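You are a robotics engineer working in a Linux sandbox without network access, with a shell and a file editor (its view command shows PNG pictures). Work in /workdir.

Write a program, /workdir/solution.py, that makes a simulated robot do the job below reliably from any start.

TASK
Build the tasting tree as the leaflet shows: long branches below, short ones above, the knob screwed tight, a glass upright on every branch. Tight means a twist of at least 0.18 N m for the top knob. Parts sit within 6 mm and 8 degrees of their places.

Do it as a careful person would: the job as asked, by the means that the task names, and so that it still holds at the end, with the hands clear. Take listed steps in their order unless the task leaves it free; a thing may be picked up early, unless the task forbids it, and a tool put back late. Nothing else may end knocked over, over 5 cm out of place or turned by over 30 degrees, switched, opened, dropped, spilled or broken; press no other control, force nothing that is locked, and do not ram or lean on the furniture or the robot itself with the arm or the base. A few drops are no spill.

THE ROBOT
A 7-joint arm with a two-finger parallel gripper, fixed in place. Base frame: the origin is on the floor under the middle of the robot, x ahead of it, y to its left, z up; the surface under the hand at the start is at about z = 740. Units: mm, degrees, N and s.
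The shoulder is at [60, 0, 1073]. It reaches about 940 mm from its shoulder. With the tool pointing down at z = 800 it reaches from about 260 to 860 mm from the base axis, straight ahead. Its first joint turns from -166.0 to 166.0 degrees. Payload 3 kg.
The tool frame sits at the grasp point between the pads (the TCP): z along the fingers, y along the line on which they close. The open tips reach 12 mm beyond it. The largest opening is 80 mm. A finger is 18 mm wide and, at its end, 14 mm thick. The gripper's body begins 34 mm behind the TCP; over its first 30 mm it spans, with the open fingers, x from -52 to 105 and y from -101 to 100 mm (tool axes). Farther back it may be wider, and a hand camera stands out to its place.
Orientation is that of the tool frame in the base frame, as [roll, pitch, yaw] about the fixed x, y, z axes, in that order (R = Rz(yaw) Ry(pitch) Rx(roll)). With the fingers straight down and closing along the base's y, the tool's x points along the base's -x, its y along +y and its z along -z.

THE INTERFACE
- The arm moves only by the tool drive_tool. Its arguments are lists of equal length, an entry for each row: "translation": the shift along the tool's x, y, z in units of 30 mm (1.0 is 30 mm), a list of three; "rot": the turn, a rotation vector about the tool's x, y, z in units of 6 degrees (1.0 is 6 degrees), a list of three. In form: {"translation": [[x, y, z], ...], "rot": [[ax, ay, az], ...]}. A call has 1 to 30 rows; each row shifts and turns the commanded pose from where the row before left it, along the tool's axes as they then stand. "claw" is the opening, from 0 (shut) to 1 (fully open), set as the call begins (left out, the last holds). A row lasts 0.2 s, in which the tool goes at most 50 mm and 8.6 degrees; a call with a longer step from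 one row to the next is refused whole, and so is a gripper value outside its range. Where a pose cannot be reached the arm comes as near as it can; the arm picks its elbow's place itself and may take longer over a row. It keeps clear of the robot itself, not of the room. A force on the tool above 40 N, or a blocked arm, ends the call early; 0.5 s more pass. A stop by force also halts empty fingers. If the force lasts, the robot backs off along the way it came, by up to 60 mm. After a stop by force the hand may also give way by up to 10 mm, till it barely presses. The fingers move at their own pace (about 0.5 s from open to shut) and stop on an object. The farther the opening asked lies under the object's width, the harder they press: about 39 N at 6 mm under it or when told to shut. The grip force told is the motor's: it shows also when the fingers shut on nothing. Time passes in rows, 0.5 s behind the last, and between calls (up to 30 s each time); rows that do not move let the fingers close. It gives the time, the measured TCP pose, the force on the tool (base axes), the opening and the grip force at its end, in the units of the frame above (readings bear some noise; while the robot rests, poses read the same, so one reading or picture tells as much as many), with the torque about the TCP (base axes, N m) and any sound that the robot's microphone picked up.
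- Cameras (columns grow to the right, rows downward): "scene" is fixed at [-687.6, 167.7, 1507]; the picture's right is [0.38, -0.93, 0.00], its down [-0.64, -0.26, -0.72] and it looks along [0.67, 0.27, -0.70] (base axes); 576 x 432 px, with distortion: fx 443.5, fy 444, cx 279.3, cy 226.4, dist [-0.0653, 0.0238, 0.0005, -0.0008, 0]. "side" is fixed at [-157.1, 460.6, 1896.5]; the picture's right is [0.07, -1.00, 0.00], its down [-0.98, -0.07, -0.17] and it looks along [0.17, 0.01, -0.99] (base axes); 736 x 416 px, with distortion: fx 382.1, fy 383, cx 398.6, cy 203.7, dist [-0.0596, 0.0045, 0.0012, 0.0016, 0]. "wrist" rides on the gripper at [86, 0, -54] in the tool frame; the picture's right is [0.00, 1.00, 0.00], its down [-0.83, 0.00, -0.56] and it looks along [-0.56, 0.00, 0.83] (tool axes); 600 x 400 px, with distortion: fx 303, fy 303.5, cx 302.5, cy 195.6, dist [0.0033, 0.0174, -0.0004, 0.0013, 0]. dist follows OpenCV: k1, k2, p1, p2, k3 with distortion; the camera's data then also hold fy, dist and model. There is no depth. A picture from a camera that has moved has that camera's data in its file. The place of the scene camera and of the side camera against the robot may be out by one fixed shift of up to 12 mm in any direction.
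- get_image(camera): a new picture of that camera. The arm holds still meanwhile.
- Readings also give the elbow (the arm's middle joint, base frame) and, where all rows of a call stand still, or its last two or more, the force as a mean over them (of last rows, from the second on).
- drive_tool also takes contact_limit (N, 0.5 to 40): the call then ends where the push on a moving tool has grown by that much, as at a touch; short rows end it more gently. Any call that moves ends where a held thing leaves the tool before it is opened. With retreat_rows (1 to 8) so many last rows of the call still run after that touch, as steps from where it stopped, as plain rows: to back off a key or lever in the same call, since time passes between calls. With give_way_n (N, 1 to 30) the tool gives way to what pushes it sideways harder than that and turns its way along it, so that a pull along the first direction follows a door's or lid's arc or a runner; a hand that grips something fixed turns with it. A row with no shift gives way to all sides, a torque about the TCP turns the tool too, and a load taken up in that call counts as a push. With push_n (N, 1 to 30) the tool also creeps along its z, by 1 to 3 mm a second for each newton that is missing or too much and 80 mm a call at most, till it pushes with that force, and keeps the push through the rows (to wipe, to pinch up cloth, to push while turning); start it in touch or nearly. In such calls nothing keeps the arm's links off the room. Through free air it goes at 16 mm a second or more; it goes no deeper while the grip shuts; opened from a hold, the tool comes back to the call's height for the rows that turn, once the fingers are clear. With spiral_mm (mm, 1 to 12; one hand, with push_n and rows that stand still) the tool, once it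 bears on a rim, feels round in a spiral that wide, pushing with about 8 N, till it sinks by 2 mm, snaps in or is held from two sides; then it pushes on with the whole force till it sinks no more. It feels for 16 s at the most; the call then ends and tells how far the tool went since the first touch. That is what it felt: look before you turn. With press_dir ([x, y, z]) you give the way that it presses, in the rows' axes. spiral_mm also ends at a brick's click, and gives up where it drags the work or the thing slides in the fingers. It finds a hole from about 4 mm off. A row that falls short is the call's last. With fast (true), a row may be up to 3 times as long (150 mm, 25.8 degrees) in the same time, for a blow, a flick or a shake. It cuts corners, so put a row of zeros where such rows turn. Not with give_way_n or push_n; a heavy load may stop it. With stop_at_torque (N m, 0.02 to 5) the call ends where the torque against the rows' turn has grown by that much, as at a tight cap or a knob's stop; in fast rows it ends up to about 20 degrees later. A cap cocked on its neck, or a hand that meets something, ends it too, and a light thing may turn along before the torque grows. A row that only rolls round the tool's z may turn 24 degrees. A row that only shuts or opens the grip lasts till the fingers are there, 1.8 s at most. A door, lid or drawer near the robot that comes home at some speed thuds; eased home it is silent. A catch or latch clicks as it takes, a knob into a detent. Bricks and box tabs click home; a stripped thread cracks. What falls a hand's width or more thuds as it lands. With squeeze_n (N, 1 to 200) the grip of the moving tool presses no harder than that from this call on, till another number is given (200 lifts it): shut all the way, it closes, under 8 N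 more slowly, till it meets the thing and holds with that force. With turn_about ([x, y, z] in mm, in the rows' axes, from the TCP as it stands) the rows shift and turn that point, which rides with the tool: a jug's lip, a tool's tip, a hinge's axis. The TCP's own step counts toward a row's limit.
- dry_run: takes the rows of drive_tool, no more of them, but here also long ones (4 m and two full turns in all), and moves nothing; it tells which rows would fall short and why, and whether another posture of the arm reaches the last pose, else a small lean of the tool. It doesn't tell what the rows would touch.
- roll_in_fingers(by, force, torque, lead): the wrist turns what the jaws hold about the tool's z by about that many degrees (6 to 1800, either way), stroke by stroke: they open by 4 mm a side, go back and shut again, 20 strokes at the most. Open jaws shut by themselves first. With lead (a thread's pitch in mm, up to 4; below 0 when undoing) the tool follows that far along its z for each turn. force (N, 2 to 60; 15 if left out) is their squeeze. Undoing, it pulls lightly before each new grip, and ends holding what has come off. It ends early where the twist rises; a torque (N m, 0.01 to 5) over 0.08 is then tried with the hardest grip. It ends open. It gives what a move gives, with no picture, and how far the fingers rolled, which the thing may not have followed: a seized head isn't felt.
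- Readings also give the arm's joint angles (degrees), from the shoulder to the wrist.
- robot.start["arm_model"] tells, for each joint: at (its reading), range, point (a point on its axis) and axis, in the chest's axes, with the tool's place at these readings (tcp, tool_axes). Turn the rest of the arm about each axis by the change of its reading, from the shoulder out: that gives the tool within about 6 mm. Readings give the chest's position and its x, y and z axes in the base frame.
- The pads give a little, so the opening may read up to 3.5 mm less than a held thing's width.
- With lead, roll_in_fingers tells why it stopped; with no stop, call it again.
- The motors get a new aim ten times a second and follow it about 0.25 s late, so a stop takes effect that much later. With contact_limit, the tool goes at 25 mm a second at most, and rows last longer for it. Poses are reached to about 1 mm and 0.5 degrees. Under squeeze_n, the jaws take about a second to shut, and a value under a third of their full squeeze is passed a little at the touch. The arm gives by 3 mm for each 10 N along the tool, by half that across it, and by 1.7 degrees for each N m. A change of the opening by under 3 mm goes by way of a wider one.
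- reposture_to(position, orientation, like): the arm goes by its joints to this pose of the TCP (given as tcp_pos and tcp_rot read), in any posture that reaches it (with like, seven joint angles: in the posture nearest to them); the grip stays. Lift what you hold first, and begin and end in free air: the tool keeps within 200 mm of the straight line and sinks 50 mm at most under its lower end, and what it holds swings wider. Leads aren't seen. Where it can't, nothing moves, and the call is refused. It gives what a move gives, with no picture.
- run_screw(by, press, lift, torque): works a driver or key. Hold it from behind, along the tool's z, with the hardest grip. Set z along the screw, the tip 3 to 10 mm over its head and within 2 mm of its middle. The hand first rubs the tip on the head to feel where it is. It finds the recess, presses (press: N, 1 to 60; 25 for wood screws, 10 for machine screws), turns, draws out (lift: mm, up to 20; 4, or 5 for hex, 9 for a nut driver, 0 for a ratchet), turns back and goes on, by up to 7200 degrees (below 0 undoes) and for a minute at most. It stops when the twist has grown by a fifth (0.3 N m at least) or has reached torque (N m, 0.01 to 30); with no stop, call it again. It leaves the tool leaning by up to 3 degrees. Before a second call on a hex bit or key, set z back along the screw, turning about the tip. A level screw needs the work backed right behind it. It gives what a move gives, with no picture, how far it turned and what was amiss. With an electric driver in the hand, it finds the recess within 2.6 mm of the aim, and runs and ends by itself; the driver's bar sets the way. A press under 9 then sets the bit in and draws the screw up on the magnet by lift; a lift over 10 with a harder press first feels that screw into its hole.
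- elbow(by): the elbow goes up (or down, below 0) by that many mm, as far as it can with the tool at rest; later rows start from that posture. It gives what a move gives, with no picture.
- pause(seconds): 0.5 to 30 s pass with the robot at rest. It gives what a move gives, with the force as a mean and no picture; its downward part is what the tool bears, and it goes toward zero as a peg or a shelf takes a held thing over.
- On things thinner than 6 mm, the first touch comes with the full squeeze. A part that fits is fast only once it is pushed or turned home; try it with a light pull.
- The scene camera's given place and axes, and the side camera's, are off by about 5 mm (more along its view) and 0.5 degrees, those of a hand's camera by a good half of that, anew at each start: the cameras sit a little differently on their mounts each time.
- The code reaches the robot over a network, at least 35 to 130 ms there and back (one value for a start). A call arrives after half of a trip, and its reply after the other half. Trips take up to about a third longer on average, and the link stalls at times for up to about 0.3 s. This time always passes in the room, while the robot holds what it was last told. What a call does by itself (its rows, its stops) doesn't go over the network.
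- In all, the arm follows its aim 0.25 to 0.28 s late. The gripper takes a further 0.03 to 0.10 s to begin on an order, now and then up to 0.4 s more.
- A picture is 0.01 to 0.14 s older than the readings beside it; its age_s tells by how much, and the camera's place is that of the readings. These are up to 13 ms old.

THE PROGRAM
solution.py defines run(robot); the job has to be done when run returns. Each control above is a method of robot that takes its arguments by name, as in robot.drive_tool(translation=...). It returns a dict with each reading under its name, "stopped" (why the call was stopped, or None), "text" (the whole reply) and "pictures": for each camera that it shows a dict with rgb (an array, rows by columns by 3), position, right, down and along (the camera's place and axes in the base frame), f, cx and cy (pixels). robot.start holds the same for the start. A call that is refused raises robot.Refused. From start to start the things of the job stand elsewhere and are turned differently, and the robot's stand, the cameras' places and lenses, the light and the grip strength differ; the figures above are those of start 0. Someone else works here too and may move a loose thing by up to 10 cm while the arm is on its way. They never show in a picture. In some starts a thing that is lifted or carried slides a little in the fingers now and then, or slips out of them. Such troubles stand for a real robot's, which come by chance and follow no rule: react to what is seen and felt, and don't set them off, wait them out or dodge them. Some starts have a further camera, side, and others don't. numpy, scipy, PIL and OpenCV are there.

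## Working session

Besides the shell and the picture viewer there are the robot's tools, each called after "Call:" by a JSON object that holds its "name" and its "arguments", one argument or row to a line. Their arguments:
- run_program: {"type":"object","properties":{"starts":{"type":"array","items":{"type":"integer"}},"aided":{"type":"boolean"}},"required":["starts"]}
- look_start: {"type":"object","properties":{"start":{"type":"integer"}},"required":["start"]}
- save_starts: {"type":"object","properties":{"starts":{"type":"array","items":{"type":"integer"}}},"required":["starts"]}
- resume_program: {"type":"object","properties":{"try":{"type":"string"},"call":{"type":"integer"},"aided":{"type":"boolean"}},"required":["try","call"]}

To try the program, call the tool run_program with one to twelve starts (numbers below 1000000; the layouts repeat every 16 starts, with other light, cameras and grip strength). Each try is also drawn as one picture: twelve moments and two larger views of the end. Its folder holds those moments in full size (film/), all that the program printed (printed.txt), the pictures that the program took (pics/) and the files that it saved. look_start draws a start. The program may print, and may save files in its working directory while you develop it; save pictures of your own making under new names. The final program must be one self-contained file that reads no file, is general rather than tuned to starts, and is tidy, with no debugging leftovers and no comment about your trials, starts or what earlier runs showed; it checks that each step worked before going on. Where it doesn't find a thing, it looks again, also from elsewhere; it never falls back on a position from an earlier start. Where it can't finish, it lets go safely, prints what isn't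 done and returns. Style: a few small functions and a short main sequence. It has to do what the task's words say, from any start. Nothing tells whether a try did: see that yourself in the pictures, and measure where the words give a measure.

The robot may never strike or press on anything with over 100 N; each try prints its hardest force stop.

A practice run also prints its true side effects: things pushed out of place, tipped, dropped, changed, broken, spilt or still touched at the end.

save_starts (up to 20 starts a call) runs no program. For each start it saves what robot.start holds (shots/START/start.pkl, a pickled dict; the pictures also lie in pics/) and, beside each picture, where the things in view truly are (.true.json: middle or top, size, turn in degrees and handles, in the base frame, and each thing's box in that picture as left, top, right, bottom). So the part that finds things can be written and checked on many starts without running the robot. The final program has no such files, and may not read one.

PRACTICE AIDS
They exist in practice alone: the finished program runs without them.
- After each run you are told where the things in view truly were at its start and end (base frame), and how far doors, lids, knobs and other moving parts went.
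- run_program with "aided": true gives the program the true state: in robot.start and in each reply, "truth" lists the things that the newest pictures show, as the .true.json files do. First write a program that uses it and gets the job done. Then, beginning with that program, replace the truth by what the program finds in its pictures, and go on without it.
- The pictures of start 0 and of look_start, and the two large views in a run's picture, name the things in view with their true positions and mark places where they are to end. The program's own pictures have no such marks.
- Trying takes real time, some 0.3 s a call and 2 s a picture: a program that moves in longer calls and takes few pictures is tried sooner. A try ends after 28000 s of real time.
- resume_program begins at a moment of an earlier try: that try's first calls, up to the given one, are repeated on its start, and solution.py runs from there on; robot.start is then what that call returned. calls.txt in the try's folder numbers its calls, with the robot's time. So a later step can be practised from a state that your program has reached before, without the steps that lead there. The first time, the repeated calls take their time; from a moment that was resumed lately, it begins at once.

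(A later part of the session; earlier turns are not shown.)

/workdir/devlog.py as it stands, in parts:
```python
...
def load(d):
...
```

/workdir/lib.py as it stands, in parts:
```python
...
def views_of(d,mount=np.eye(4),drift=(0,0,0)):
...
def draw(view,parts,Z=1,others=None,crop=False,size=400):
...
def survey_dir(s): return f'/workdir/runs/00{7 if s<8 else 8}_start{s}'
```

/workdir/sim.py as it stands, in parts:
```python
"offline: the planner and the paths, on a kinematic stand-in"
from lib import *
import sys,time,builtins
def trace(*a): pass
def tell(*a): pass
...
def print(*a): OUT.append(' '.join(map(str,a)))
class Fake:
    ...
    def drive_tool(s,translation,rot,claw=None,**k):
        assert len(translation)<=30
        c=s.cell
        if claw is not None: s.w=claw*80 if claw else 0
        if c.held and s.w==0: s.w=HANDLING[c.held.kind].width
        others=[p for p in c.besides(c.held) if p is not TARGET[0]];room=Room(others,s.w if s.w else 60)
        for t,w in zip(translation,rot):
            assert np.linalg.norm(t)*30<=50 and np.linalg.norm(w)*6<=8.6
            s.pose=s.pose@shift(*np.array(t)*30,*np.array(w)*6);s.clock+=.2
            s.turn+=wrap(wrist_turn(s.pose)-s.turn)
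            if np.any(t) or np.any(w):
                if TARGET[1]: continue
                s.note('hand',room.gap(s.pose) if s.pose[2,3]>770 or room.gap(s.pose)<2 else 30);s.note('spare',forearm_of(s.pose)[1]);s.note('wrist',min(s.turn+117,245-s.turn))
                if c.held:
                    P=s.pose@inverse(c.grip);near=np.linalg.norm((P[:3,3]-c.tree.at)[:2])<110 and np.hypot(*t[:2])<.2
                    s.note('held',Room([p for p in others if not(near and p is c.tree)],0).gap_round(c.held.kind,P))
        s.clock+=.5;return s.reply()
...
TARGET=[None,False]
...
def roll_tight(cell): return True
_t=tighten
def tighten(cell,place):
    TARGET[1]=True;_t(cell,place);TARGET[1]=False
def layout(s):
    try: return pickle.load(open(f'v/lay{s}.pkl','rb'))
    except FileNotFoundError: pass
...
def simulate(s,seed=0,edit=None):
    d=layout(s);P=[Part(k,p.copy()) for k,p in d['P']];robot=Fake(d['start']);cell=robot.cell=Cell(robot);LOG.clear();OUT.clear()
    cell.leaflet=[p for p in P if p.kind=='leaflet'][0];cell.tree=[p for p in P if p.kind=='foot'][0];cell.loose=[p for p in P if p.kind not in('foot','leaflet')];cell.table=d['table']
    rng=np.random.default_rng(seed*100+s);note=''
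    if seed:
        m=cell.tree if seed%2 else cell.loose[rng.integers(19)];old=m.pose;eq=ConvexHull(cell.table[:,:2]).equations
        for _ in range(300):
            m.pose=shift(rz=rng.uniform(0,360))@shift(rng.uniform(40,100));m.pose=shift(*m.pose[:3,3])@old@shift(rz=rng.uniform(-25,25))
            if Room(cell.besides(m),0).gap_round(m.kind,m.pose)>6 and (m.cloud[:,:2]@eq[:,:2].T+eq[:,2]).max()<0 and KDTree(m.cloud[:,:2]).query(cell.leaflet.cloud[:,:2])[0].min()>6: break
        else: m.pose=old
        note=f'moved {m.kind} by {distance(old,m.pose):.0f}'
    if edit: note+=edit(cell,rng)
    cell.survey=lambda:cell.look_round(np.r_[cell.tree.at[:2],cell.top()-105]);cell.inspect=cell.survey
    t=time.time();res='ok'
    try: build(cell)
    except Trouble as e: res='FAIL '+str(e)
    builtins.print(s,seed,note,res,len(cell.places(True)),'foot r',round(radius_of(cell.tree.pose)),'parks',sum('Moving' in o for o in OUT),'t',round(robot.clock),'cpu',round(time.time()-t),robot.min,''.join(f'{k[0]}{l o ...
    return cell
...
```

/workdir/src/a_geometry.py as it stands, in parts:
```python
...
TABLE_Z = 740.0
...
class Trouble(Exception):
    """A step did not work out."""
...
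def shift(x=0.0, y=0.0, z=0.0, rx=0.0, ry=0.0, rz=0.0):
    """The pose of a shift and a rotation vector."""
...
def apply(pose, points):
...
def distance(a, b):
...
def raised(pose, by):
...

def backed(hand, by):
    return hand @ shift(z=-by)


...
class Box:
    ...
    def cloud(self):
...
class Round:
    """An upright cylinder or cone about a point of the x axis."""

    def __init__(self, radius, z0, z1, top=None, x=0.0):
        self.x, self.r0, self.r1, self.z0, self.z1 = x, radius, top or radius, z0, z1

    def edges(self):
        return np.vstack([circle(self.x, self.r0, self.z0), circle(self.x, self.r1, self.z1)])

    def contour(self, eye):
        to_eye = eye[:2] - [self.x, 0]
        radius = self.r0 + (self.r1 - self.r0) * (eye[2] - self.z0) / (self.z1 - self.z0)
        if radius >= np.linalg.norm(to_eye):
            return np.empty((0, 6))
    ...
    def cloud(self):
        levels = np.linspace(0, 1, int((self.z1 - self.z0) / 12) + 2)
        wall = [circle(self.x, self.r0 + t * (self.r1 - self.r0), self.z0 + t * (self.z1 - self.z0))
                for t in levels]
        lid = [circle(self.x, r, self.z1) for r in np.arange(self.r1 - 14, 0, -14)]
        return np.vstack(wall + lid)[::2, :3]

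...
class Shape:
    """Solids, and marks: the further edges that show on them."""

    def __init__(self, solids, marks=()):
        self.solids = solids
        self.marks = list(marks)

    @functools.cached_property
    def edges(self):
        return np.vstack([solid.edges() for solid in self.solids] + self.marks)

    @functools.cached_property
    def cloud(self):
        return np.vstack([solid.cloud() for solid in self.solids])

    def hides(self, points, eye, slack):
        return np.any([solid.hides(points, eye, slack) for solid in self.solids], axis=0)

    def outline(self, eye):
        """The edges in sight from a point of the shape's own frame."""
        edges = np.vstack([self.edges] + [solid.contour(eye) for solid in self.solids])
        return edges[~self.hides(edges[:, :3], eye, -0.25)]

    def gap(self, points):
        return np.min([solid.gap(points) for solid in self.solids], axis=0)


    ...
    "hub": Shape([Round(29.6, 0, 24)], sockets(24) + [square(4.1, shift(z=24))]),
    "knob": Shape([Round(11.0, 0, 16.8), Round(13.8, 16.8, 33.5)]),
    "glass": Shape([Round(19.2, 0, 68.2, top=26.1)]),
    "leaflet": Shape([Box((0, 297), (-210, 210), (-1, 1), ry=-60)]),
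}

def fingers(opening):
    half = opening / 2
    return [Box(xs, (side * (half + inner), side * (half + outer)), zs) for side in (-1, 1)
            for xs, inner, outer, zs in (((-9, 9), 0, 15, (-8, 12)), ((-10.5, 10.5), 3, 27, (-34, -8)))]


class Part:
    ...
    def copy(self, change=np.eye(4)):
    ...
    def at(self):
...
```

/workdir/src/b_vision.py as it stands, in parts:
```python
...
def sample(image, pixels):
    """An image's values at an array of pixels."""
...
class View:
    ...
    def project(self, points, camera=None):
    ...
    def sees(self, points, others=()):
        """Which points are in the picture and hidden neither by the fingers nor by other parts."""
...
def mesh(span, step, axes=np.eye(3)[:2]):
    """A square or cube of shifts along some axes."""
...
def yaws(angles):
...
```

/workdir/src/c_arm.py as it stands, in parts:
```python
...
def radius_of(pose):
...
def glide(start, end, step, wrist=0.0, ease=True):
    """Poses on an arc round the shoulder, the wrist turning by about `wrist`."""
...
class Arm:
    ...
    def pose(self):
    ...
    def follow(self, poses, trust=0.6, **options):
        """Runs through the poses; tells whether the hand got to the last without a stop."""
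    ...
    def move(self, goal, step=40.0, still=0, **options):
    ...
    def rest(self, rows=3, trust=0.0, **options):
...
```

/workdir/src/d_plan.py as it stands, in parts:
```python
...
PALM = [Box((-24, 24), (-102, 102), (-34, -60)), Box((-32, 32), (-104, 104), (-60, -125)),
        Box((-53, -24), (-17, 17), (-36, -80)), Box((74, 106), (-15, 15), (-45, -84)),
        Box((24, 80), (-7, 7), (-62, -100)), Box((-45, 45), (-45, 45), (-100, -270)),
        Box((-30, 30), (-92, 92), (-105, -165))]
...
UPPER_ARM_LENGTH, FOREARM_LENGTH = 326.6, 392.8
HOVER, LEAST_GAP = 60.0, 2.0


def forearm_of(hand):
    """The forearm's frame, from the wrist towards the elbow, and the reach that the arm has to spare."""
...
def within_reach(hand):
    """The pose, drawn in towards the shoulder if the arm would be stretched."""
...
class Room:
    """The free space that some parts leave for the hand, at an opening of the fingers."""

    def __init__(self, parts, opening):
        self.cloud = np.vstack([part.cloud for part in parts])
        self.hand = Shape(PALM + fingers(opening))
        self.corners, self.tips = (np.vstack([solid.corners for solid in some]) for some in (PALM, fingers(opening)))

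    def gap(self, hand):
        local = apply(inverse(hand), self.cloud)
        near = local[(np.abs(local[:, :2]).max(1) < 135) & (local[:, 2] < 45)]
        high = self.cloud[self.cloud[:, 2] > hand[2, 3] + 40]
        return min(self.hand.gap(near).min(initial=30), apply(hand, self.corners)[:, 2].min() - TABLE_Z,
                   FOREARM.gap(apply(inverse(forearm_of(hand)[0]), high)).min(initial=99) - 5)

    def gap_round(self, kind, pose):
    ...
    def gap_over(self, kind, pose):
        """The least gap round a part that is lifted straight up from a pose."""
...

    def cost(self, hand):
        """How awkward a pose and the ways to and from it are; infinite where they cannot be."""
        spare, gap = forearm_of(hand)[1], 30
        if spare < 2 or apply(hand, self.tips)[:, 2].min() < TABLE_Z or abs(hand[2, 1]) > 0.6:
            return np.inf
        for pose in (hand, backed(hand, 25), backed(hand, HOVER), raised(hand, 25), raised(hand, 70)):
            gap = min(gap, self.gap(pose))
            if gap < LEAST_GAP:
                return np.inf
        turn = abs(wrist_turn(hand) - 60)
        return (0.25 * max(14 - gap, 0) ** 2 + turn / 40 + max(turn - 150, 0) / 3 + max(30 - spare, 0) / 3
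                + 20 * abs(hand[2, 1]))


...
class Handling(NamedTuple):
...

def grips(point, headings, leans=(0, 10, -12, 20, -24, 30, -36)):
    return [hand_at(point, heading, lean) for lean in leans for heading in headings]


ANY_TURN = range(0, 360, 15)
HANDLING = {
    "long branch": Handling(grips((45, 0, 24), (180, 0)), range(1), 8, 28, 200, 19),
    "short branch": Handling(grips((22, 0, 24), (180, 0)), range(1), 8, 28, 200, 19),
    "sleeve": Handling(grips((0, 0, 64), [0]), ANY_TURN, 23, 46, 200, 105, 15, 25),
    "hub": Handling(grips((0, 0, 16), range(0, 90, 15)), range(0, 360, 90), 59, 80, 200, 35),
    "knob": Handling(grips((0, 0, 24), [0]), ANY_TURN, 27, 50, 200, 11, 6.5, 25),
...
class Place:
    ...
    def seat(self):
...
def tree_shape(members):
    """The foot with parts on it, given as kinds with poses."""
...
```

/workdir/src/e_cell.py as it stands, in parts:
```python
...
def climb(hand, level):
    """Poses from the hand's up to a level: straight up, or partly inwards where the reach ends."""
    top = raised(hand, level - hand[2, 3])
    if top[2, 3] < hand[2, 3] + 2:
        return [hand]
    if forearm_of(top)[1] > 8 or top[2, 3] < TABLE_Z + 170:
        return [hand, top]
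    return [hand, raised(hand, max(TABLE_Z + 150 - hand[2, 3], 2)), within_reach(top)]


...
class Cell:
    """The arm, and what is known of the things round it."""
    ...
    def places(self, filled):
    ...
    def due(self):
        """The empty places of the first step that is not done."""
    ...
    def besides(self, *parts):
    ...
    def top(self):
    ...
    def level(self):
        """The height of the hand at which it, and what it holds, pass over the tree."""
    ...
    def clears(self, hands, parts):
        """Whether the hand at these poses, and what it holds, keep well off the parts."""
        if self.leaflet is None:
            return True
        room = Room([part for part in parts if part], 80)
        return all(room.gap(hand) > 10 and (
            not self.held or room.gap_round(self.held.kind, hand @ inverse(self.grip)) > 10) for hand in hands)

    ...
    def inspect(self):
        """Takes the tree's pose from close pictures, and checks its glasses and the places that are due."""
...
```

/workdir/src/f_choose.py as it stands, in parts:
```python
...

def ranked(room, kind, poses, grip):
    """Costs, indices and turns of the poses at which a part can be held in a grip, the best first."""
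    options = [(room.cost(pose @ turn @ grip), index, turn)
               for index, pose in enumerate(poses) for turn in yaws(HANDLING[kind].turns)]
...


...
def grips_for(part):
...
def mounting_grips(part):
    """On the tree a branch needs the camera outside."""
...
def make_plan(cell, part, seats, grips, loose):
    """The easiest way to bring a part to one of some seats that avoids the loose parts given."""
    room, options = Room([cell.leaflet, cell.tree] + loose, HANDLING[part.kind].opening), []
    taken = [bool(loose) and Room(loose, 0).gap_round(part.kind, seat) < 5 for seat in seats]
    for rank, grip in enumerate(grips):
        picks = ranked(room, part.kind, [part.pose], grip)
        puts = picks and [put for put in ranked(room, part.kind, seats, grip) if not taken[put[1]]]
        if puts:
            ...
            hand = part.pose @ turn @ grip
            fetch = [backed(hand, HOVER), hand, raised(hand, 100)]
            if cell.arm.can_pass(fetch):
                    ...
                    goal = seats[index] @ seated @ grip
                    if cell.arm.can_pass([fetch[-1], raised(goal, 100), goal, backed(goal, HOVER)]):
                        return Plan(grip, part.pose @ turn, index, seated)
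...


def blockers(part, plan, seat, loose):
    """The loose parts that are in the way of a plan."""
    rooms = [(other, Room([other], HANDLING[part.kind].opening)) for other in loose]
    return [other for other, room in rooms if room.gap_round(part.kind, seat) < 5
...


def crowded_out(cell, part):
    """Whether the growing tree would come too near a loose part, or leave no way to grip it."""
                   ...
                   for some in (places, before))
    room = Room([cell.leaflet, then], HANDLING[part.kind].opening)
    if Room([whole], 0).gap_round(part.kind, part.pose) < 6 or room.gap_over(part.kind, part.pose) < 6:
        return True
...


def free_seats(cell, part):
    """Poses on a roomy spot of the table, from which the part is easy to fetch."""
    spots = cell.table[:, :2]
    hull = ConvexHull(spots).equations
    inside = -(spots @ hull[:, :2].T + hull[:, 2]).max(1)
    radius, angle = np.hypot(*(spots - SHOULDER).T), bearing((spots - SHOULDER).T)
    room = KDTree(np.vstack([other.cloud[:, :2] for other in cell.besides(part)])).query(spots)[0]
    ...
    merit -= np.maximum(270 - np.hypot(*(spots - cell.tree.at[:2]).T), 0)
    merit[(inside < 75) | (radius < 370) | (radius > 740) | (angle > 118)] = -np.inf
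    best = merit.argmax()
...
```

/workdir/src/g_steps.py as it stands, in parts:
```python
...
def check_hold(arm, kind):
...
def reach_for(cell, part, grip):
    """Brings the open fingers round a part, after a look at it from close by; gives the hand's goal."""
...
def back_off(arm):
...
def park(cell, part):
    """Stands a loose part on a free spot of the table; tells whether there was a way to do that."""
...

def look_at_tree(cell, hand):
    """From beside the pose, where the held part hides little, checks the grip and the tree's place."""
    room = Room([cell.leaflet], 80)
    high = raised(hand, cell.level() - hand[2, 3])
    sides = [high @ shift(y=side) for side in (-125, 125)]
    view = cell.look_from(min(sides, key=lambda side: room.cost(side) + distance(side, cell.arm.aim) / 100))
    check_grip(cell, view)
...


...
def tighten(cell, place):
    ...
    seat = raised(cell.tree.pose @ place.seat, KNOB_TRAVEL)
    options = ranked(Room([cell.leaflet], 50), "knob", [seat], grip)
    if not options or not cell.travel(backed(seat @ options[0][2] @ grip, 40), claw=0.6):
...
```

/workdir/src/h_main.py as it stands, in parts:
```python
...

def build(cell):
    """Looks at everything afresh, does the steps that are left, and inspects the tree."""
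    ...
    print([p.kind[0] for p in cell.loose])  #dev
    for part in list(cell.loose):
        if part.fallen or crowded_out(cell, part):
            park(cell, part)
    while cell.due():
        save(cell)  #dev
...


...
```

```bash
cd /workdir; python - <<'E'
s=open('sim.py').read()
s=s.replace('from lib import *\n',"exec(open('/workdir/lib.py').read())\n")
open('sim.py','w').write(s)
E
(OMP_NUM_THREADS=1 timeout 560 python sim.py "range(0,8)" "[0]" > v/sim_a.txt 2>&1 &  OMP_NUM_THREADS=1 timeout 560 python sim.py "range(8,16)" "[0]" > v/sim_b.txt 2>&1; wait); cat v/sim_a.txt v/sim_b.txt
```

```text
0 0  ok 19 foot r 573 parks 1 t 672 cpu 44 {'hand': (1.8, 7, ['lower']), 'spare': (11.0, 15, ['pick']), 'wrist': (7.5, 4, ['pick']), 'held': (17.1, 8, ['look_at_tree'])} k12 l10 l10 l10 l10 s36 h k s20 s s s g20 g20 g24 g24 g g g g 
1 0  ok 19 foot r 548 parks 1 t 686 cpu 44 {'hand': (0.4, 7, ['lower']), 'spare': (22.5, 16, ['look_at_tree']), 'wrist': (7.7, 7, ['pick']), 'held': (7.2, 6, ['look_at_tree'])} s l10 l10 l10 l10 s36 h k24 s30 s s10 s g20 g20 g24 g24 g g30 g g20 
2 0  ok 19 foot r 592 parks 3 t 749 cpu 44 {'hand': (4.6, 9, ['lower']), 'spare': (8.1, 15, ['pick']), 'wrist': (8.8, 0, ['pick']), 'held': (25.0, 5, ['lower'])} h s l10 l10 l10 l36 l10 s36 h k12 s s s s g20 g20 g24 g20 g g g36 g 
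3 0  ok 19 foot r 619 parks 3 t 759 cpu 44 {'hand': (2.8, 7, ['lower']), 'spare': (-15.0, 15, ['pick']), 'wrist': (8.8, 1, ['pick']), 'held': (19.5, 6, ['look_at_tree'])} s g l10 l10 l10 l l10 s24 h k24 s10 s s s g20 g20 g24 g20 g g g g20 
4 0  FAIL found no glass that can be brought to the tree 18 foot r 528 parks 0 t 596 cpu 35 {'hand': (4.6, 10, ['lower']), 'spare': (14.9, 11, ['pick']), 'wrist': (2.2, 8, ['look_at_tree']), 'held': (25.0, 5, ['lower'])} l10 l10 l10 l s36 h k s s s s g24 g20 g20 g24 g g10 g 
5 0  ok 19 foot r 643 parks 4 t 761 cpu 43 {'hand': (4.6, 10, ['lower']), 'spare': (1.6, 14, ['lower']), 'wrist': (3.9, 2, ['pick']), 'held': (14.2, 0, ['set_down'])} s s12 l10 l10 l10 s l30 s36 h24 k s s s s12 s g20 g10 g24 g10 g g g30 g 
6 0  ok 19 foot r 504 parks 2 t 705 cpu 40 {'hand': (4.6, 10, ['lower']), 'spare': (19.9, 15, ['look_at_tree']), 'wrist': (-0.6, 3, ['pick']), 'held': (9.4, 6, ['look_at_tree'])} s g l10 l10 l10 l10 s36 h k24 s s s s g24 g20 g20 g24 g g g g 
7 0  ok 19 foot r 647 parks 2 t 692 cpu 42 {'hand': (1.8, 7, ['lower']), 'spare': (-2.3, 14, ['lower']), 'wrist': (10.3, 3, ['pick']), 'held': (25.0, 18, ['lower'])} s10 g l10 l10 l10 l10 s36 h k s20 s s10 s g20 g20 g24 g10 g30 g g g 
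8 0  ok 19 foot r 560 parks 5 t 779 cpu 48 {'hand': (1.9, 3, ['pick']), 'spare': (3.2, 1, ['pick']), 'wrist': (14.1, 0, ['pick']), 'held': (12.1, 11, ['look_at_tree'])} s h s g l10 l10 l10 l10 s30 h k s s s s36 s g20 g20 g24 g24 g g g g 
9 0  ok 19 foot r 595 parks 0 t 631 cpu 43 {'hand': (4.6, 9, ['lower']), 'spare': (-12.6, 15, ['pick']), 'wrist': (19.9, 8, ['look_at_tree']), 'held': (24.0, 14, ['look_at_tree'])} l10 l10 l10 l10 s36 h12 k12 s s s s g20 g24 g20 g24 g g g g20 
10 0  ok 19 foot r 631 parks 4 t 762 cpu 48 {'hand': (4.6, 10, ['lower']), 'spare': (4.0, 13, ['pick']), 'wrist': (7.0, 8, ['look_at_tree']), 'held': (14.9, 3, ['pick'])} k h s l l l10 s l10 s36 h k s s s s g20 g20 g10 g24 g30 g g10 g 
11 0  ok 19 foot r 529 parks 1 t 691 cpu 40 {'hand': (1.8, 8, ['lower']), 'spare': (21.4, 15, ['look_at_tree']), 'wrist': (7.0, 0, ['pick']), 'held': (6.3, 5, ['look_at_tree'])} s l10 l10 l10 l10 s24 h24 k s s20 s s g20 g20 g24 g24 g g20 g g20 
12 0  ok 19 foot r 553 parks 2 t 702 cpu 41 {'hand': (2.8, 10, ['lower']), 'spare': (11.0, 2, ['look_at_tree']), 'wrist': (2.9, 2, ['pick']), 'held': (25.0, 18, ['lower'])} h12 s12 l10 l10 l l10 s36 h k s s s s10 g20 g20 g20 g24 g g g g 
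13 0  ok 19 foot r 625 parks 1 t 695 cpu 39 {'hand': (1.8, 7, ['lower']), 'spare': (8.1, 11, ['pick']), 'wrist': (8.8, 3, ['pick']), 'held': (8.0, 5, ['look_at_tree'])} s l10 l10 l10 l10 s36 h24 k24 s20 s20 s s g24 g20 g20 g10 g g36 g g36 
14 0  ok 19 foot r 533 parks 1 t 673 cpu 37 {'hand': (0.3, 8, ['lower']), 'spare': (15.1, 14, ['pick']), 'wrist': (-1.4, 8, ['pick']), 'held': (16.1, 5, ['look_at_tree'])} k l10 l10 l10 l10 s30 h12 k s30 s30 s20 s g20 g24 g20 g24 g g g20 g 
15 0  ok 19 foot r 642 parks 3 t 721 cpu 44 {'hand': (3.0, 10, ['lower']), 'spare': (1.5, 14, ['lower']), 'wrist': (0.2, 1, ['pick']), 'held': (12.6, 11, ['look_at_tree'])} h g20 l10 l10 l10 l10 s36 h k s s s g s10 g20 g20 g24 g10 g g30 g10 g 
```

```bash
cd /workdir; cat > t.py <<'E'
exec(open('/workdir/sim.py').read().split("if __name__")[0])
import matplotlib
E
python -c "import matplotlib" 2>&1; cat > t.py <<'E'
exec(open('/workdir/sim.py').read().split("if __name__")[0])
P=builtins.print
_n=Fake.note
def note(s,k,v):
    if k=='spare' and v<0: P('spare',round(v),s.pose[:3,3],round(radius_of(s.pose)),round(s.turn),s.pose[:3,2],bool(s.cell.held))
    _n(s,k,v)
Fake.note=note
import sys
c=simulate(int(sys.argv[1]))
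for p in c.loose:
    P(p.kind,p.at,radius_of(p.pose),distance(p.pose,c.tree.pose),c.tree.at,[q.seat[:3,3] for q in c.due()])
    room=Room([c.leaflet,c.tree],70)
    for g in grips_for(p): P([round(o[0],1) for o in ranked(room,'glass',[p.pose],g)[:2]],[round(o[0],1) for o in ranked(room,'glass',[c.tree.pose@q.seat for q in c.due()],g)[:2]])
    P(free_seats(c,p))
E
(OMP_NUM_THREADS=1 python t.py 4 > v/sim_a.txt 2>&1 &  OMP_NUM_THREADS=1 python t.py 3 > v/sim_b.txt 2>&1; wait); cat v/sim_a.txt v/sim_b.txt; D=runs/021_start2; ls $D | head -5; ls runs/019_start2 | head
```

```text
Traceback (most recent call last):
  File "<string>", line 1, in <module>
    import matplotlib
ModuleNotFoundError: No module named 'matplotlib'
4 0  FAIL found no glass that can be brought to the tree 18 foot r 528 parks 0 t 596 cpu 33 {'hand': (4.6, 10, ['lower']), 'spare': (14.9, 11, ['pick']), 'wrist': (2.2, 8, ['look_at_tree']), 'held': (25.0, 5, ['lower'])} l10 l10 l10 l s36 h k s s s s g24 g20 g20 g24 g g10 g 
glass [555.44 737.74 740.  ] 888.6682433112709 428.3166735892255 [191.76 511.49 740.  ] [array([-53.74, -53.74, 147.  ])]
[] [np.float64(0.7), np.float64(0.8)]
[] [np.float64(0.7), np.float64(0.7)]
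[] [np.float64(0.7), np.float64(0.8)]
[] [np.float64(0.4), np.float64(0.8)]
[] [np.float64(0.6), np.float64(0.8)]
[] [np.float64(0.8), np.float64(1.0)]
[] [np.float64(1.4), np.float64(1.6)]
[array([[  1.,   0.,   0., 460.],
       [  0.,   1.,   0., 620.],
       [  0.,   0.,   1., 740.],
       [  0.,   0.,   0.,   1.]])]
spare -13 [ 168.51  714.64 1021.5 ] 723 171 [-0.1  -0.33 -0.94] True
spare -12 [ 168.51  714.64 1016.65] 723 171 [-0.1  -0.33 -0.94] True
spare -11 [ 168.51  714.64 1011.79] 723 171 [-0.1  -0.33 -0.94] True
spare -10 [ 168.51  714.64 1006.94] 723 171 [-0.1  -0.33 -0.94] True
spare -9 [ 168.51  714.64 1002.08] 723 171 [-0.1  -0.33 -0.94] True
spare -8 [168.51 714.64 997.23] 723 171 [-0.1  -0.33 -0.94] True
spare -7 [168.51 714.64 992.37] 723 171 [-0.1  -0.33 -0.94] True
spare -6 [168.51 714.64 987.52] 723 171 [-0.1  -0.33 -0.94] True
spare -5 [168.51 714.64 982.66] 723 171 [-0.1  -0.33 -0.94] True
spare -4 [168.51 714.64 977.81] 723 171 [-0.1  -0.33 -0.94] True
spare -3 [168.51 714.64 972.95] 723 171 [-0.1  -0.33 -0.94] True
spare -2 [168.51 714.64 968.1 ] 723 171 [-0.1  -0.33 -0.94] True
spare -1 [168.51 714.64 963.24] 723 171 [-0.1  -0.33 -0.94] True
spare -1 [168.51 714.64 958.39] 723 171 [-0.1  -0.33 -0.94] True
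spare 0 [170.83 722.16 874.61] 731 172 [-0.1  -0.33 -0.94] False
spare -3 [171.53 724.45 881.19] 733 172 [-0.1  -0.33 -0.94] False
spare -7 [172.54 727.72 890.59] 736 172 [-0.1  -0.33 -0.94] False
spare -11 [173.55 730.98 899.98] 740 172 [-0.1  -0.33 -0.94] False
spare -14 [174.26 733.27 906.56] 742 172 [-0.1  -0.33 -0.94] False
spare -15 [174.57 734.25 909.38] 743 172 [-0.1  -0.33 -0.94] False
spare -15 [174.57 734.25 911.38] 743 172 [-0.1  -0.33 -0.94] False
spare -13 [174.19 731.82 916.27] 741 172 [-0.1  -0.33 -0.94] False
spare -9 [173.3  726.15 927.66] 735 172 [-0.1  -0.33 -0.94] False
spare -2 [172.04 718.05 943.94] 727 172 [-0.1  -0.33 -0.94] False
3 0  ok 19 foot r 619 parks 3 t 759 cpu 40 {'hand': (2.8, 7, ['lower']), 'spare': (-15.0, 15, ['pick']), 'wrist': (8.8, 1, ['pick']), 'held': (19.5, 6, ['look_at_tree'])} s g l10 l10 l10 l l10 s24 h k24 s10 s s s g20 g20 g24 g20 g g g g20 
calls.txt
film.png
p0.ck
p1.ck
p10.ck
calls.txt
film.png
knob.ck
log.pkl
printed.txt
shot000.jpg
shot001.jpg
shot002.jpg
shot003.jpg
shot004.jpg
```

```bash
cd /workdir; cat > t.py <<'E'
from lib import *
ims=[]
for d in ('runs/019_start2','runs/022_start3'):
    ck=sorted(_g.glob(d+'/*.ck')) if 0 else None
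import glob
for d in ('runs/022_start3','runs/019_start2'):
    st=pickle.load(open(sorted(glob.glob(d+'/*.ck'))[0],'rb'));V,L=views_of(d,st['st']['mount'],st['st']['drift'][:3,3])
    K=[Part(*p) for p in st['parts'] if p and p[0]=='knob']
    for k in K:
        c=sorted([(np.linalg.norm(v.camera[:3,3]-k.at),i) for i,v in enumerate(V) if v.sees(k.at[None]+[0,0,20]).all() and sample(v.colours['red'],v.project(k.at[None]+[0,0,25]))[0]>.5])
        for _,i in c[:4]: ims.append(draw(V[i],[k],crop=True,size=300))
cv2.imwrite('v/a.png',np.vstack([np.hstack(ims[i:i+4]) for i in range(0,len(ims)//4*4,4)]))
E
python t.py
```

```text
Traceback (most recent call last):
  File "/workdir/t.py", line 12, in <module>
    cv2.imwrite('v/a.png',np.vstack([np.hstack(ims[i:i+4]) for i in range(0,len(ims)//4*4,4)]))
                          ~~~~~~~~~^^^^^^^^^^^^^^^^^^^^^^^^^^^^^^^^^^^^^^^^^^^^^^^^^^^^^^^^^^^
ValueError: need at least one array to concatenate
```

View /workdir/v/a.png

```text
The path /workdir/v/a.png does not exist. Please provide a valid path.
```

```bash
cd /workdir; ls runs/022_start3/*.ck runs/019_start2/*.ck; cat > t.py <<'E'
from lib import *
ims=[]
for s in (0,3,5,8,12,14):
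    V,L=views_of(survey_dir(s),pickle.load(open(f'v/mount{s}.pkl','rb')))
    for k in [Part(k,p) for k,p,sc in pickle.load(open(f'v/parts{s}.pkl','rb')) if k=='knob']:
        c=sorted([(np.linalg.norm(v.camera[:3,3]-k.at),i) for i,v in enumerate(V) if v.sees(k.at[None]+[0,0,20]).all()])
        for _,i in c[:2]: ims.append(draw(V[i],[k],crop=True,size=300))
cv2.imwrite('v/a.png',np.vstack([np.hstack(ims[i:i+4]) for i in range(0,len(ims)//4*4,4)]))
E
python t.py; python mont.py v/b.png 3 1 runs/021_start2/shot037.jpg runs/021_start2/shot041.jpg runs/021_start2/shot045.jpg
```

```text
runs/019_start2/knob.ck
runs/022_start3/e.ck
runs/022_start3/s.ck
```

View /workdir/v/a.png

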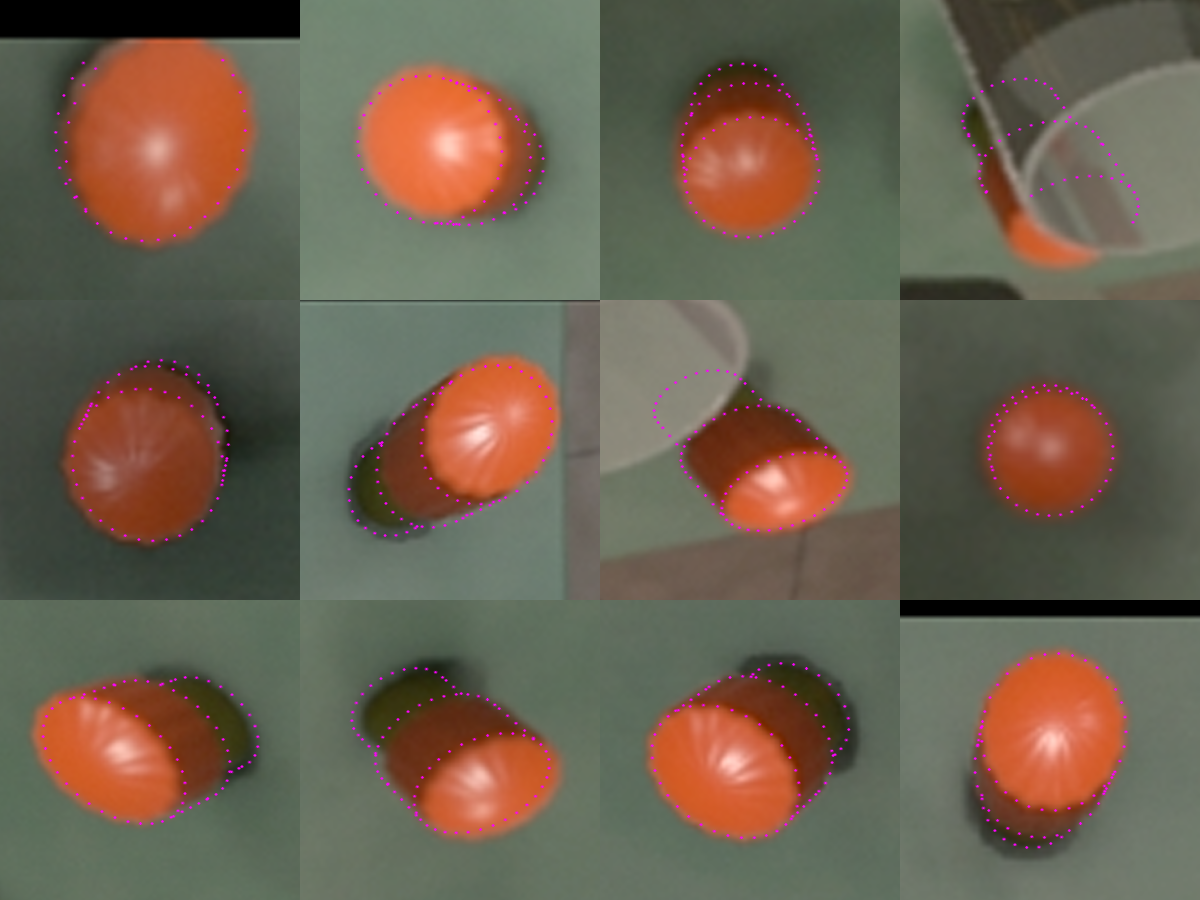

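```bash
cd /workdir; python - <<'E'
def sub(f,a,b,n=1):
    s=open(f).read();assert a in s,(f,a);open(f,'w').write(s.replace(a,b,n))
f='src/a_geometry.py'
sub(f,'''    """An upright cylinder or cone about a point of the x axis."""

    def __init__(self, radius, z0, z1, top=None, x=0.0):
        self.x, self.r0, self.r1, self.z0, self.z1 = x, radius, top or radius, z0, z1
''','''    """An upright cylinder or cone about a point of the x axis; its lid may rise to a peak."""

    def __init__(self, radius, z0, z1, top=None, x=0.0, peak=0.0):
        self.x, self.r0, self.r1, self.z0, self.z1 = x, radius, top or radius, z0, z1
        self.peak = [x, 0, z1 + peak]
''')
sub(f,'''        return np.vstack(wall + lid)[::2, :3]''','''        return np.vstack([np.vstack(wall + lid)[::2, :3], self.peak])''')
sub(f,'''Round(13.8, 16.8, 33.5)''','''Round(13.8, 16.8, 33.5, peak=7)''')
sub(f,'''def fingers(opening):
    half = opening / 2
    return [Box(xs, (side * (half + inner), side * (half + outer)), zs) for side in (-1, 1)
''','''def fingers(opening, shut=80.0):
    """The fingers at an opening, or the space that they sweep from there till they are shut on something."""
    return [Box(xs, (side * (min(opening, shut) / 2 + inner), side * (opening / 2 + outer)), zs) for side in (-1, 1)
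''')
f='src/d_plan.py'
sub(f,'''    """The free space that some parts leave for the hand, at an opening of the fingers."""

    def __init__(self, parts, opening):
        self.cloud = np.vstack([part.cloud for part in parts])
        self.hand = Shape(PALM + fingers(opening))
        self.corners, self.tips = (np.vstack([solid.corners for solid in some]) for some in (PALM, fingers(opening)))
''','''    """The free space that some parts leave for the wide open hand, or for the hand as it grips a kind of part."""

    def __init__(self, parts, kind=None):
        pads = fingers(HANDLING[kind].opening, HANDLING[kind].width) if kind else fingers(80)
        self.cloud = np.vstack([part.cloud for part in parts])
        self.hand = Shape(PALM + pads)
        self.corners, self.tips = (np.vstack([solid.corners for solid in some]) for some in (PALM, pads))
''')
sub(f,'''    def cost(self, hand):
        """How awkward a pose and the ways to and from it are; infinite where they cannot be."""
        spare, gap = forearm_of(hand)[1], 30
        if spare < 2 or apply(hand, self.tips)[:, 2].min() < TABLE_Z or abs(hand[2, 1]) > 0.6:
            return np.inf
''','''    def cost(self, hand, top=LOW_TOP):
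        """How awkward a pose is, with the way back from it and the way up to a height; infinite if it cannot be."""
        spare, gap = min(forearm_of(pose)[1] for pose in (hand, backed(hand, HOVER), at_height(hand, top))), 30
        if spare < 0 or apply(hand, self.tips)[:, 2].min() < TABLE_Z or abs(hand[2, 1]) > 0.6:
            return np.inf
''')
sub(f,'''HOVER, LEAST_GAP = 60.0, 2.0
''','''HOVER, LEAST_GAP = 60.0, 2.0
LOW_TOP, HIGH_TOP = TABLE_Z + 150, TABLE_Z + 295
''')
sub(f,'''leans=(0, 10, -12, 20, -24, 30, -36)''','''leans=(0, 10, -12, 20, -24, 30, -36, -48, -60)''')
sub(f,'''grips((22, 0, 24), (180, 0))''','''grips((22, 0, 26), (180, 0))''')
sub('src/a_geometry.py','''def backed(hand, by):''','''def at_height(pose, z):
    return raised(pose, z - pose[2, 3])


def backed(hand, by):''')
f='src/e_cell.py'
sub(f,'''    top = raised(hand, level - hand[2, 3])
''','''    top = at_height(hand, level)
''')
sub(f,'''    if forearm_of(top)[1] > 8 or top[2, 3] < TABLE_Z + 170:
        return [hand, top]
    return [hand, raised(hand, max(TABLE_Z + 150 - hand[2, 3], 2)), within_reach(top)]''','''    if forearm_of(top)[1] > 0 or level < LOW_TOP + 20:
        return [hand, top]
    return [hand, raised(hand, max(LOW_TOP - hand[2, 3], 2)), within_reach(top)]''')
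sub(f,'''Room([part for part in parts if part], 80)''','''Room([part for part in parts if part])''')
f='src/f_choose.py'
sub(f,'''def ranked(room, kind, poses, grip):''','''def ranked(room, kind, poses, grip, top=LOW_TOP):''')
sub(f,'''room.cost(pose @ turn @ grip), index''','''room.cost(pose @ turn @ grip, top), index''')
sub(f,'''Room([cell.leaflet, cell.tree] + loose, HANDLING[part.kind].opening)''','''Room([cell.leaflet, cell.tree] + loose, part.kind)''')
sub(f,'''Room(loose, 0)''','''Room(loose)''')
sub(f,'''ranked(room, part.kind, seats, grip) if''','''ranked(room, part.kind, seats, grip, HIGH_TOP) if''')
sub(f,'''[fetch[-1], raised(goal, 100), goal,''','''[fetch[-1], at_height(goal, HIGH_TOP), goal,''')
sub(f,'''raised(hand, 100)]''','''at_height(hand, LOW_TOP)]''')
sub(f,'''Room([other], HANDLING[part.kind].opening)''','''Room([other], part.kind)''')
sub(f,'''Room([cell.leaflet, then], HANDLING[part.kind].opening)''','''Room([cell.leaflet, then], part.kind)''')
sub(f,'''Room([whole], 0)''','''Room([whole])''')
f='src/g_steps.py'
sub(f,'''    room = Room([cell.leaflet], 80)
    high = raised(hand, cell.level() - hand[2, 3])
    sides = [high @ shift(y=side) for side in (-125, 125)]
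''','''    room = Room([cell.leaflet])
    sides = [within_reach(at_height(hand, cell.level()) @ shift(y=side)) for side in (-125, 125)]
''')
sub(f,'''Room([cell.leaflet], 50)''','''Room([cell.leaflet], "knob")''')
s=open('sim.py').read()
s=s.replace("room=Room(others,s.w if s.w else 60)","room=Room(others);room.hand=Shape(PALM+fingers(s.w or 60))").replace("c.tree)],0)","c.tree)])").replace("Room(cell.besides(m),0)","Room(cell.besides(m))")
open('sim.py','w').write(s)
E
(OMP_NUM_THREADS=1 timeout 570 python sim.py "range(0,8)" "[1]" > v/sim_a.txt 2>&1 &  OMP_NUM_THREADS=1 timeout 570 python sim.py "range(8,16)" "[1]" > v/sim_b.txt 2>&1; wait); cat v/sim_a.txt v/sim_b.txt
```

```text
0 1 moved foot by 76 ok 19 foot r 506 parks 2 t 692 cpu 46 {'hand': (3.0, 7, ['lower']), 'spare': (31.8, 18, ['look_at_tree']), 'wrist': (0.3, 3, ['release']), 'held': (19.1, 11, ['look_at_tree'])} h l10 l10 l10 l10 s h k12 s10 s10 s10 s48 s10 g20 g24 g20 g20 g g g g 
1 1 moved foot by 58 ok 19 foot r 515 parks 2 t 724 cpu 48 {'hand': (2.5, 10, ['release']), 'spare': (22.5, 16, ['look_at_tree']), 'wrist': (13.6, 0, ['look_at_tree']), 'held': (9.4, 7, ['look_at_tree'])} s10 s12 l10 l10 l10 l10 s h k s10 s10 s10 s g20 g20 g24 g24 g g30 g g20 
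2 1 moved foot by 81 ok 19 foot r 634 parks 3 t 753 cpu 47 {'hand': (2.5, 7, ['release']), 'spare': (9.4, 15, ['pick']), 'wrist': (8.8, 0, ['pick']), 'held': (18.2, 5, ['look_at_tree'])} s s10 l10 l10 l10 l36 l10 s h20 k12 s s10 s10 s10 g20 g20 g24 g10 g g48 g g 
3 1 moved foot by 53 ok 19 foot r 666 parks 2 t 721 cpu 49 {'hand': (2.6, 14, ['release']), 'spare': (2.6, 14, ['pick']), 'wrist': (7.9, 3, ['lower']), 'held': (7.2, 4, ['look_at_tree'])} s l10 l10 l10 l l10 s10 h k48 s10 s10 s10 s10 g20 g20 g24 g g20 g g g20 
4 1 moved foot by 63 ok 19 foot r 583 parks 3 t 731 cpu 53 {'hand': (3.0, 8, ['lower']), 'spare': (6.7, 17, ['pick']), 'wrist': (0.9, 8, ['pick']), 'held': (25.0, 18, ['lower'])} g g l10 l10 l10 l s h k s10 s10 s10 g s10 g10 g20 g24 g24 g g g48 g 
5 1 moved foot by 64 ok 19 foot r 635 parks 3 t 742 cpu 52 {'hand': (2.5, 9, ['release']), 'spare': (7.7, 10, ['set_down']), 'wrist': (2.7, 3, ['look_at_tree']), 'held': (8.3, 10, ['set_down'])} s s l10 l10 l10 l10 s h12 k s s s s12 s10 g20 g24 g20 g10 g g g30 g 
6 1 moved foot by 42 ok 19 foot r 505 parks 4 t 757 cpu 67 {'hand': (3.0, 9, ['lower']), 'spare': (13.7, 9, ['pick']), 'wrist': (-0.6, 3, ['pick']), 'held': (17.3, 6, ['look_at_tree'])} s g g l10 l10 l10 l10 s h k12 s10 s10 s10 s20 s10 g20 g20 g20 g24 g g g g 
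7 1 moved foot by 54 ok 19 foot r 608 parks 3 t 732 cpu 67 {'hand': (3.0, 7, ['lower']), 'spare': (2.7, 15, ['look_at_tree']), 'wrist': (10.3, 3, ['pick']), 'held': (8.9, 11, ['pick'])} s20 g l10 l10 l10 l10 s h k s10 s10 s10 s36 s10 g20 g20 g24 g10 g20 g g g 
8 1 moved foot by 47 ok 19 foot r 580 parks 3 t 729 cpu 50 {'hand': (-2.0, 0, ['pick']), 'spare': (1.5, 0, ['pick']), 'wrist': (7.5, 10, ['lower']), 'held': (7.6, 0, ['lower'])} s s24 l10 l10 l10 l10 s h12 k s10 s10 s10 g s g20 g20 g24 g20 g g g g 
9 1 moved foot by 90 ok 19 foot r 550 parks 2 t 689 cpu 45 {'hand': (-1.7, 0, ['pick']), 'spare': (14.9, 0, ['pick']), 'wrist': (17.7, 10, ['lower']), 'held': (13.3, 0, ['pick'])} s48 h12 l10 l10 l10 l10 s h k12 s10 s10 s s10 g20 g20 g24 g24 g g g g20 
10 1 moved foot by 71 FAIL found no long branch that can be brought to the tree 3 foot r 620 parks 9 t 381 cpu 29 {'hand': (-0.3, 3, ['pick']), 'spare': (21.4, 0, ['pick']), 'wrist': (38.4, 0, ['look_round']), 'held': (7.6, 0, ['set_down'])} h g24 g10 g l l10 g l s s l48 l48 
11 1 moved foot by 50 ok 19 foot r 577 parks 1 t 693 cpu 49 {'hand': (3.0, 7, ['lower']), 'spare': (4.9, 9, ['look_at_tree']), 'wrist': (7.0, 0, ['pick']), 'held': (25.0, 4, ['lower'])} s l10 l10 l10 l10 s h k s10 s10 s10 s10 g20 g20 g24 g10 g20 g g g20 
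12 1 moved foot by 45 ok 19 foot r 558 parks 1 t 671 cpu 44 {'hand': (3.0, 9, ['lower']), 'spare': (11.0, 2, ['look_at_tree']), 'wrist': (2.9, 2, ['pick']), 'held': (11.5, 11, ['look_at_tree'])} h12 l10 l10 l l10 s h k20 s10 s10 s10 s10 g20 g20 g24 g20 g g g g 
13 1 moved foot by 49 FAIL found no short branch that can be brought to the tree 10 foot r 659 parks 4 t 460 cpu 29 {'hand': (3.0, 7, ['lower']), 'spare': (19.2, 0, ['pick']), 'wrist': (8.8, 2, ['pick']), 'held': (19.2, 0, ['pick'])} s12 g g l10 l10 l10 g l10 s h10 k12 s10 s10 s10 
14 1 moved foot by 49 ok 19 foot r 485 parks 3 t 742 cpu 53 {'hand': (3.0, 7, ['lower']), 'spare': (24.5, 17, ['look_at_tree']), 'wrist': (5.8, 3, ['release']), 'held': (10.9, 6, ['look_at_tree'])} s h l10 l10 l10 l10 s h k24 s10 s10 s10 s36 s10 g20 g20 g24 g20 g g g20 g 
15 1 moved foot by 40 ok 19 foot r 614 parks 5 t 793 cpu 71 {'hand': (2.5, 9, ['lower']), 'spare': (7.1, 0, ['pick']), 'wrist': (-0.4, 3, ['look_at_tree']), 'held': (20.9, 0, ['pick'])} h g g20 l10 l10 l10 l10 s h10 k36 s10 s10 g s g s10 g20 g20 g24 g10 g g10 g36 g 
```

```bash
cd /workdir; python - <<'E'
def sub(f,a,b,n=1):
    s=open(f).read();assert a in s,(f,a);open(f,'w').write(s.replace(a,b,n))
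f='src/a_geometry.py'
sub(f,'''    """An upright cylinder or cone about a point of the x axis; its lid may rise to a peak."""

    def __init__(self, radius, z0, z1, top=None, x=0.0, peak=0.0):
        self.x, self.r0, self.r1, self.z0, self.z1 = x, radius, top or radius, z0, z1
        self.peak = [x, 0, z1 + peak]
''','''    """An upright cylinder or cone about a point of the x axis."""

    def __init__(self, radius, z0, z1, top=None, x=0.0):
        self.x, self.r0, self.r1, self.z0, self.z1 = x, radius, top or radius, z0, z1
''')
sub(f,'''        return np.vstack([np.vstack(wall + lid)[::2, :3], self.peak])''','''        return np.vstack(wall + lid)[::2, :3]''')
sub(f,'''Round(13.8, 16.8, 33.5, peak=7)])''','''Round(13.8, 16.8, 33.5)], bulk=[Round(1, 33.5, 40)])''')
sub(f,'''    """Solids, and marks: the further edges that show on them."""

    def __init__(self, solids, marks=()):
        self.solids = solids
        self.marks = list(marks)
''','''    """Solids, with marks (further edges that show on them) and bulk (further space to keep out of)."""

    def __init__(self, solids, marks=(), bulk=()):
        self.solids, self.marks, self.bulk = solids, list(marks), list(bulk)
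''')
sub(f,'''[solid.cloud() for solid in self.solids]''','''[solid.cloud() for solid in self.solids + self.bulk]''')
sub(f,'''ry=-60)]),''','''ry=-60)],
                     bulk=[Box((0, 302), (-215, 215), (-5, 5), ry=-60)]),''')
f='src/d_plan.py'
sub(f,'''        self.cloud = np.vstack([part.cloud for part in parts])
''','''        self.cloud = np.vstack([part.cloud for part in parts])
        self.index = KDTree(self.cloud)
''')
sub(f,'''        for pose in (hand, backed(hand, 25), backed(hand, HOVER), raised(hand, 25), raised(hand, 70)):
''','''        hover = backed(hand, HOVER)
        for pose in [hand, backed(hand, 25), hover] + [raised(hand, by) for by in (25, 70, 125)] + [raised(hover, 55)]:
''')
sub(f,'''        self.index = KDTree(self.cloud)
''','')
sub(f,'''HANDLING = {
''','''HANDLING = {
    "foot": Handling(grips((0, 0, 150), [45]), range(0, 360, 90), 7.3, 30, 200, 0),
''')
f='src/f_choose.py'
sub(f,'''def free_seats(''','''def hemmed_in(cell, pose):
    """Whether the leaflet or the arm's reach would keep the hand from some place of a tree at this pose."""
    members = []
    for step in cell.steps:
        kind = step[0].kind
        room = Room([cell.leaflet, Part("foot", pose, tree_shape(members))], kind)
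        hands = [turn @ grip for grip in mounting_grips(Part(kind, pose)) for turn in yaws(HANDLING[kind].turns)
                 if grip[2, 2] < -0.85]
        for place in step:
            seat = raised(pose @ place.seat, HANDLING[kind].stop)
            if Room([cell.leaflet]).gap_over(kind, seat) < 3 or all(
                    room.cost(seat @ hand, HIGH_TOP) == np.inf for hand in hands):
                return True
        members += [(kind, place.seat) for place in step]
    return False


def way_to_room(cell):
    """The shortest straight, free shift that takes the bare foot to where the tree can be built, or None."""
    room, foot = Room(cell.besides(cell.tree)), cell.tree.pose
    for way in sorted(mesh(120, 15.0), key=np.linalg.norm):
        if (all(room.gap_round("foot", shift(*way * t) @ foot) > 4 for t in (0.25, 0.5, 0.75, 1))
                and inset(cell, (foot[:3, 3] + way)[None, :2])[0] > 90
                and not hemmed_in(cell, shift(*way) @ foot) and not hemmed_in(cell, shift(*0.75 * way) @ foot)):
            return way
    return None


def inset(cell, spots):
    """How far inside the table's edge some spots are."""
    edges = ConvexHull(cell.table[:, :2]).equations
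    return -(spots @ edges[:, :2].T + edges[:, 2]).max(1)


def free_seats(''')
sub(f,'''    hull = ConvexHull(spots).equations
    inside = -(spots @ hull[:, :2].T + hull[:, 2]).max(1)
''','')
sub(f,'''merit[(inside < 75)''','''merit[(inset(cell, spots) < 75)''')
f='src/g_steps.py'
sub(f,'''def look_at_tree(''','''def shift_foot(cell, way):
    """Carries the bare foot by its rod, just off the table."""
    arm, foot, grip = cell.arm, cell.tree, HANDLING["foot"].grips[0]
    options = ranked(Room(cell.besides(foot), "foot"), "foot", [foot.pose], grip)
    if not options:
        raise Trouble("the foot cannot be gripped")
    print("Moving the foot to where the tree has room.")
    start = reach_for(cell, foot, options[0][2] @ grip)
    arm.rest(5, claw=0.0, squeeze_n=200)
    check_hold(arm, "foot")
    end = shift(*way) @ start
    if arm.follow(glide(start, raised(start, 12), 2.0) + [shift(*way * t) @ raised(start, 12)
                                                          for t in np.linspace(0, 1, 20)]):
        tell(cell, "carried", end)  #dev
        arm.move(end, 1.5, still=2)
    tell(cell, "foot down", end)  #dev
    arm.rest(4, claw=HANDLING["foot"].opening / 80)
    back_off(arm)
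    foot.pose = shift(*way) @ foot.pose
    cell.inspect()


def look_at_tree(''')
f='src/h_main.py'
sub(f,'''def build(cell):''','''def make_room(cell):
    """Stands up fallen parts, and moves what the tree would grow over, or the foot if the tree has no room."""
    for part in list(cell.loose):
        if part.fallen or crowded_out(cell, part):
            park(cell, part)
    if not cell.places(True) and hemmed_in(cell, cell.tree.pose):
        way = way_to_room(cell)
        if way is not None:
            shift_foot(cell, way)
            make_room(cell)


def build(cell):''')
sub(f,'''    for part in list(cell.loose):
        if part.fallen or crowded_out(cell, part):
            park(cell, part)
    while cell.due():''','''    make_room(cell)
    while cell.due():''')
s=open('sim.py').read()
s=s.replace("""'parks',sum('Moving' in o for o in OUT)""","""'parks',sum('Moving a' in o for o in OUT),[o for o in OUT if 'way' in o]""")
s=s.replace("_t=tighten\n","_t=tighten\n_sf=shift_foot\ndef shift_foot(cell,way):\n    OUT.append(f'way {way}');TARGET[1]=True;_sf(cell,way);TARGET[:]=None,False\n")
open('sim.py','w').write(s)
E
nohup sh -c 'OMP_NUM_THREADS=1 python sim.py "[8,9,10,13]" "[1]"; OMP_NUM_THREADS=1 python sim.py "range(0,8)" "[0]"' > v/sim_a.txt 2>&1 &
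cat > t.py <<'E'
exec(open('/workdir/sim.py').read().split("if __name__")[0])
for s in range(16):
    d=layout(s);P=[Part(k,p.copy()) for k,p in d['P']];cell=Cell(Fake(d['start']));cell.leaflet=[p for p in P if p.kind=='leaflet'][0];cell.tree=[p for p in P if p.kind=='foot'][0]
    t=time.time();builtins.print(s,hemmed_in(cell,cell.tree.pose),round(time.time()-t,1),round(Room([cell.leaflet]).cloud[:,:2].__sub__(cell.tree.at[:2]).__pow__(2).sum(1).min()**.5),flush=True)
E
OMP_NUM_THREADS=1 python t.py
```

```text
0 False 1.2 190
1 False 1.2 165
2 False 1.1 250
3 False 1.0 208
4 False 0.9 315
5 False 1.0 193
6 False 1.1 207
7 False 1.1 145
8 False 1.1 223
9 False 1.1 132
10 False 0.9 242
11 False 1.0 194
12 False 0.9 198
13 False 1.1 179
14 False 1.0 243
15 False 0.9 261
```

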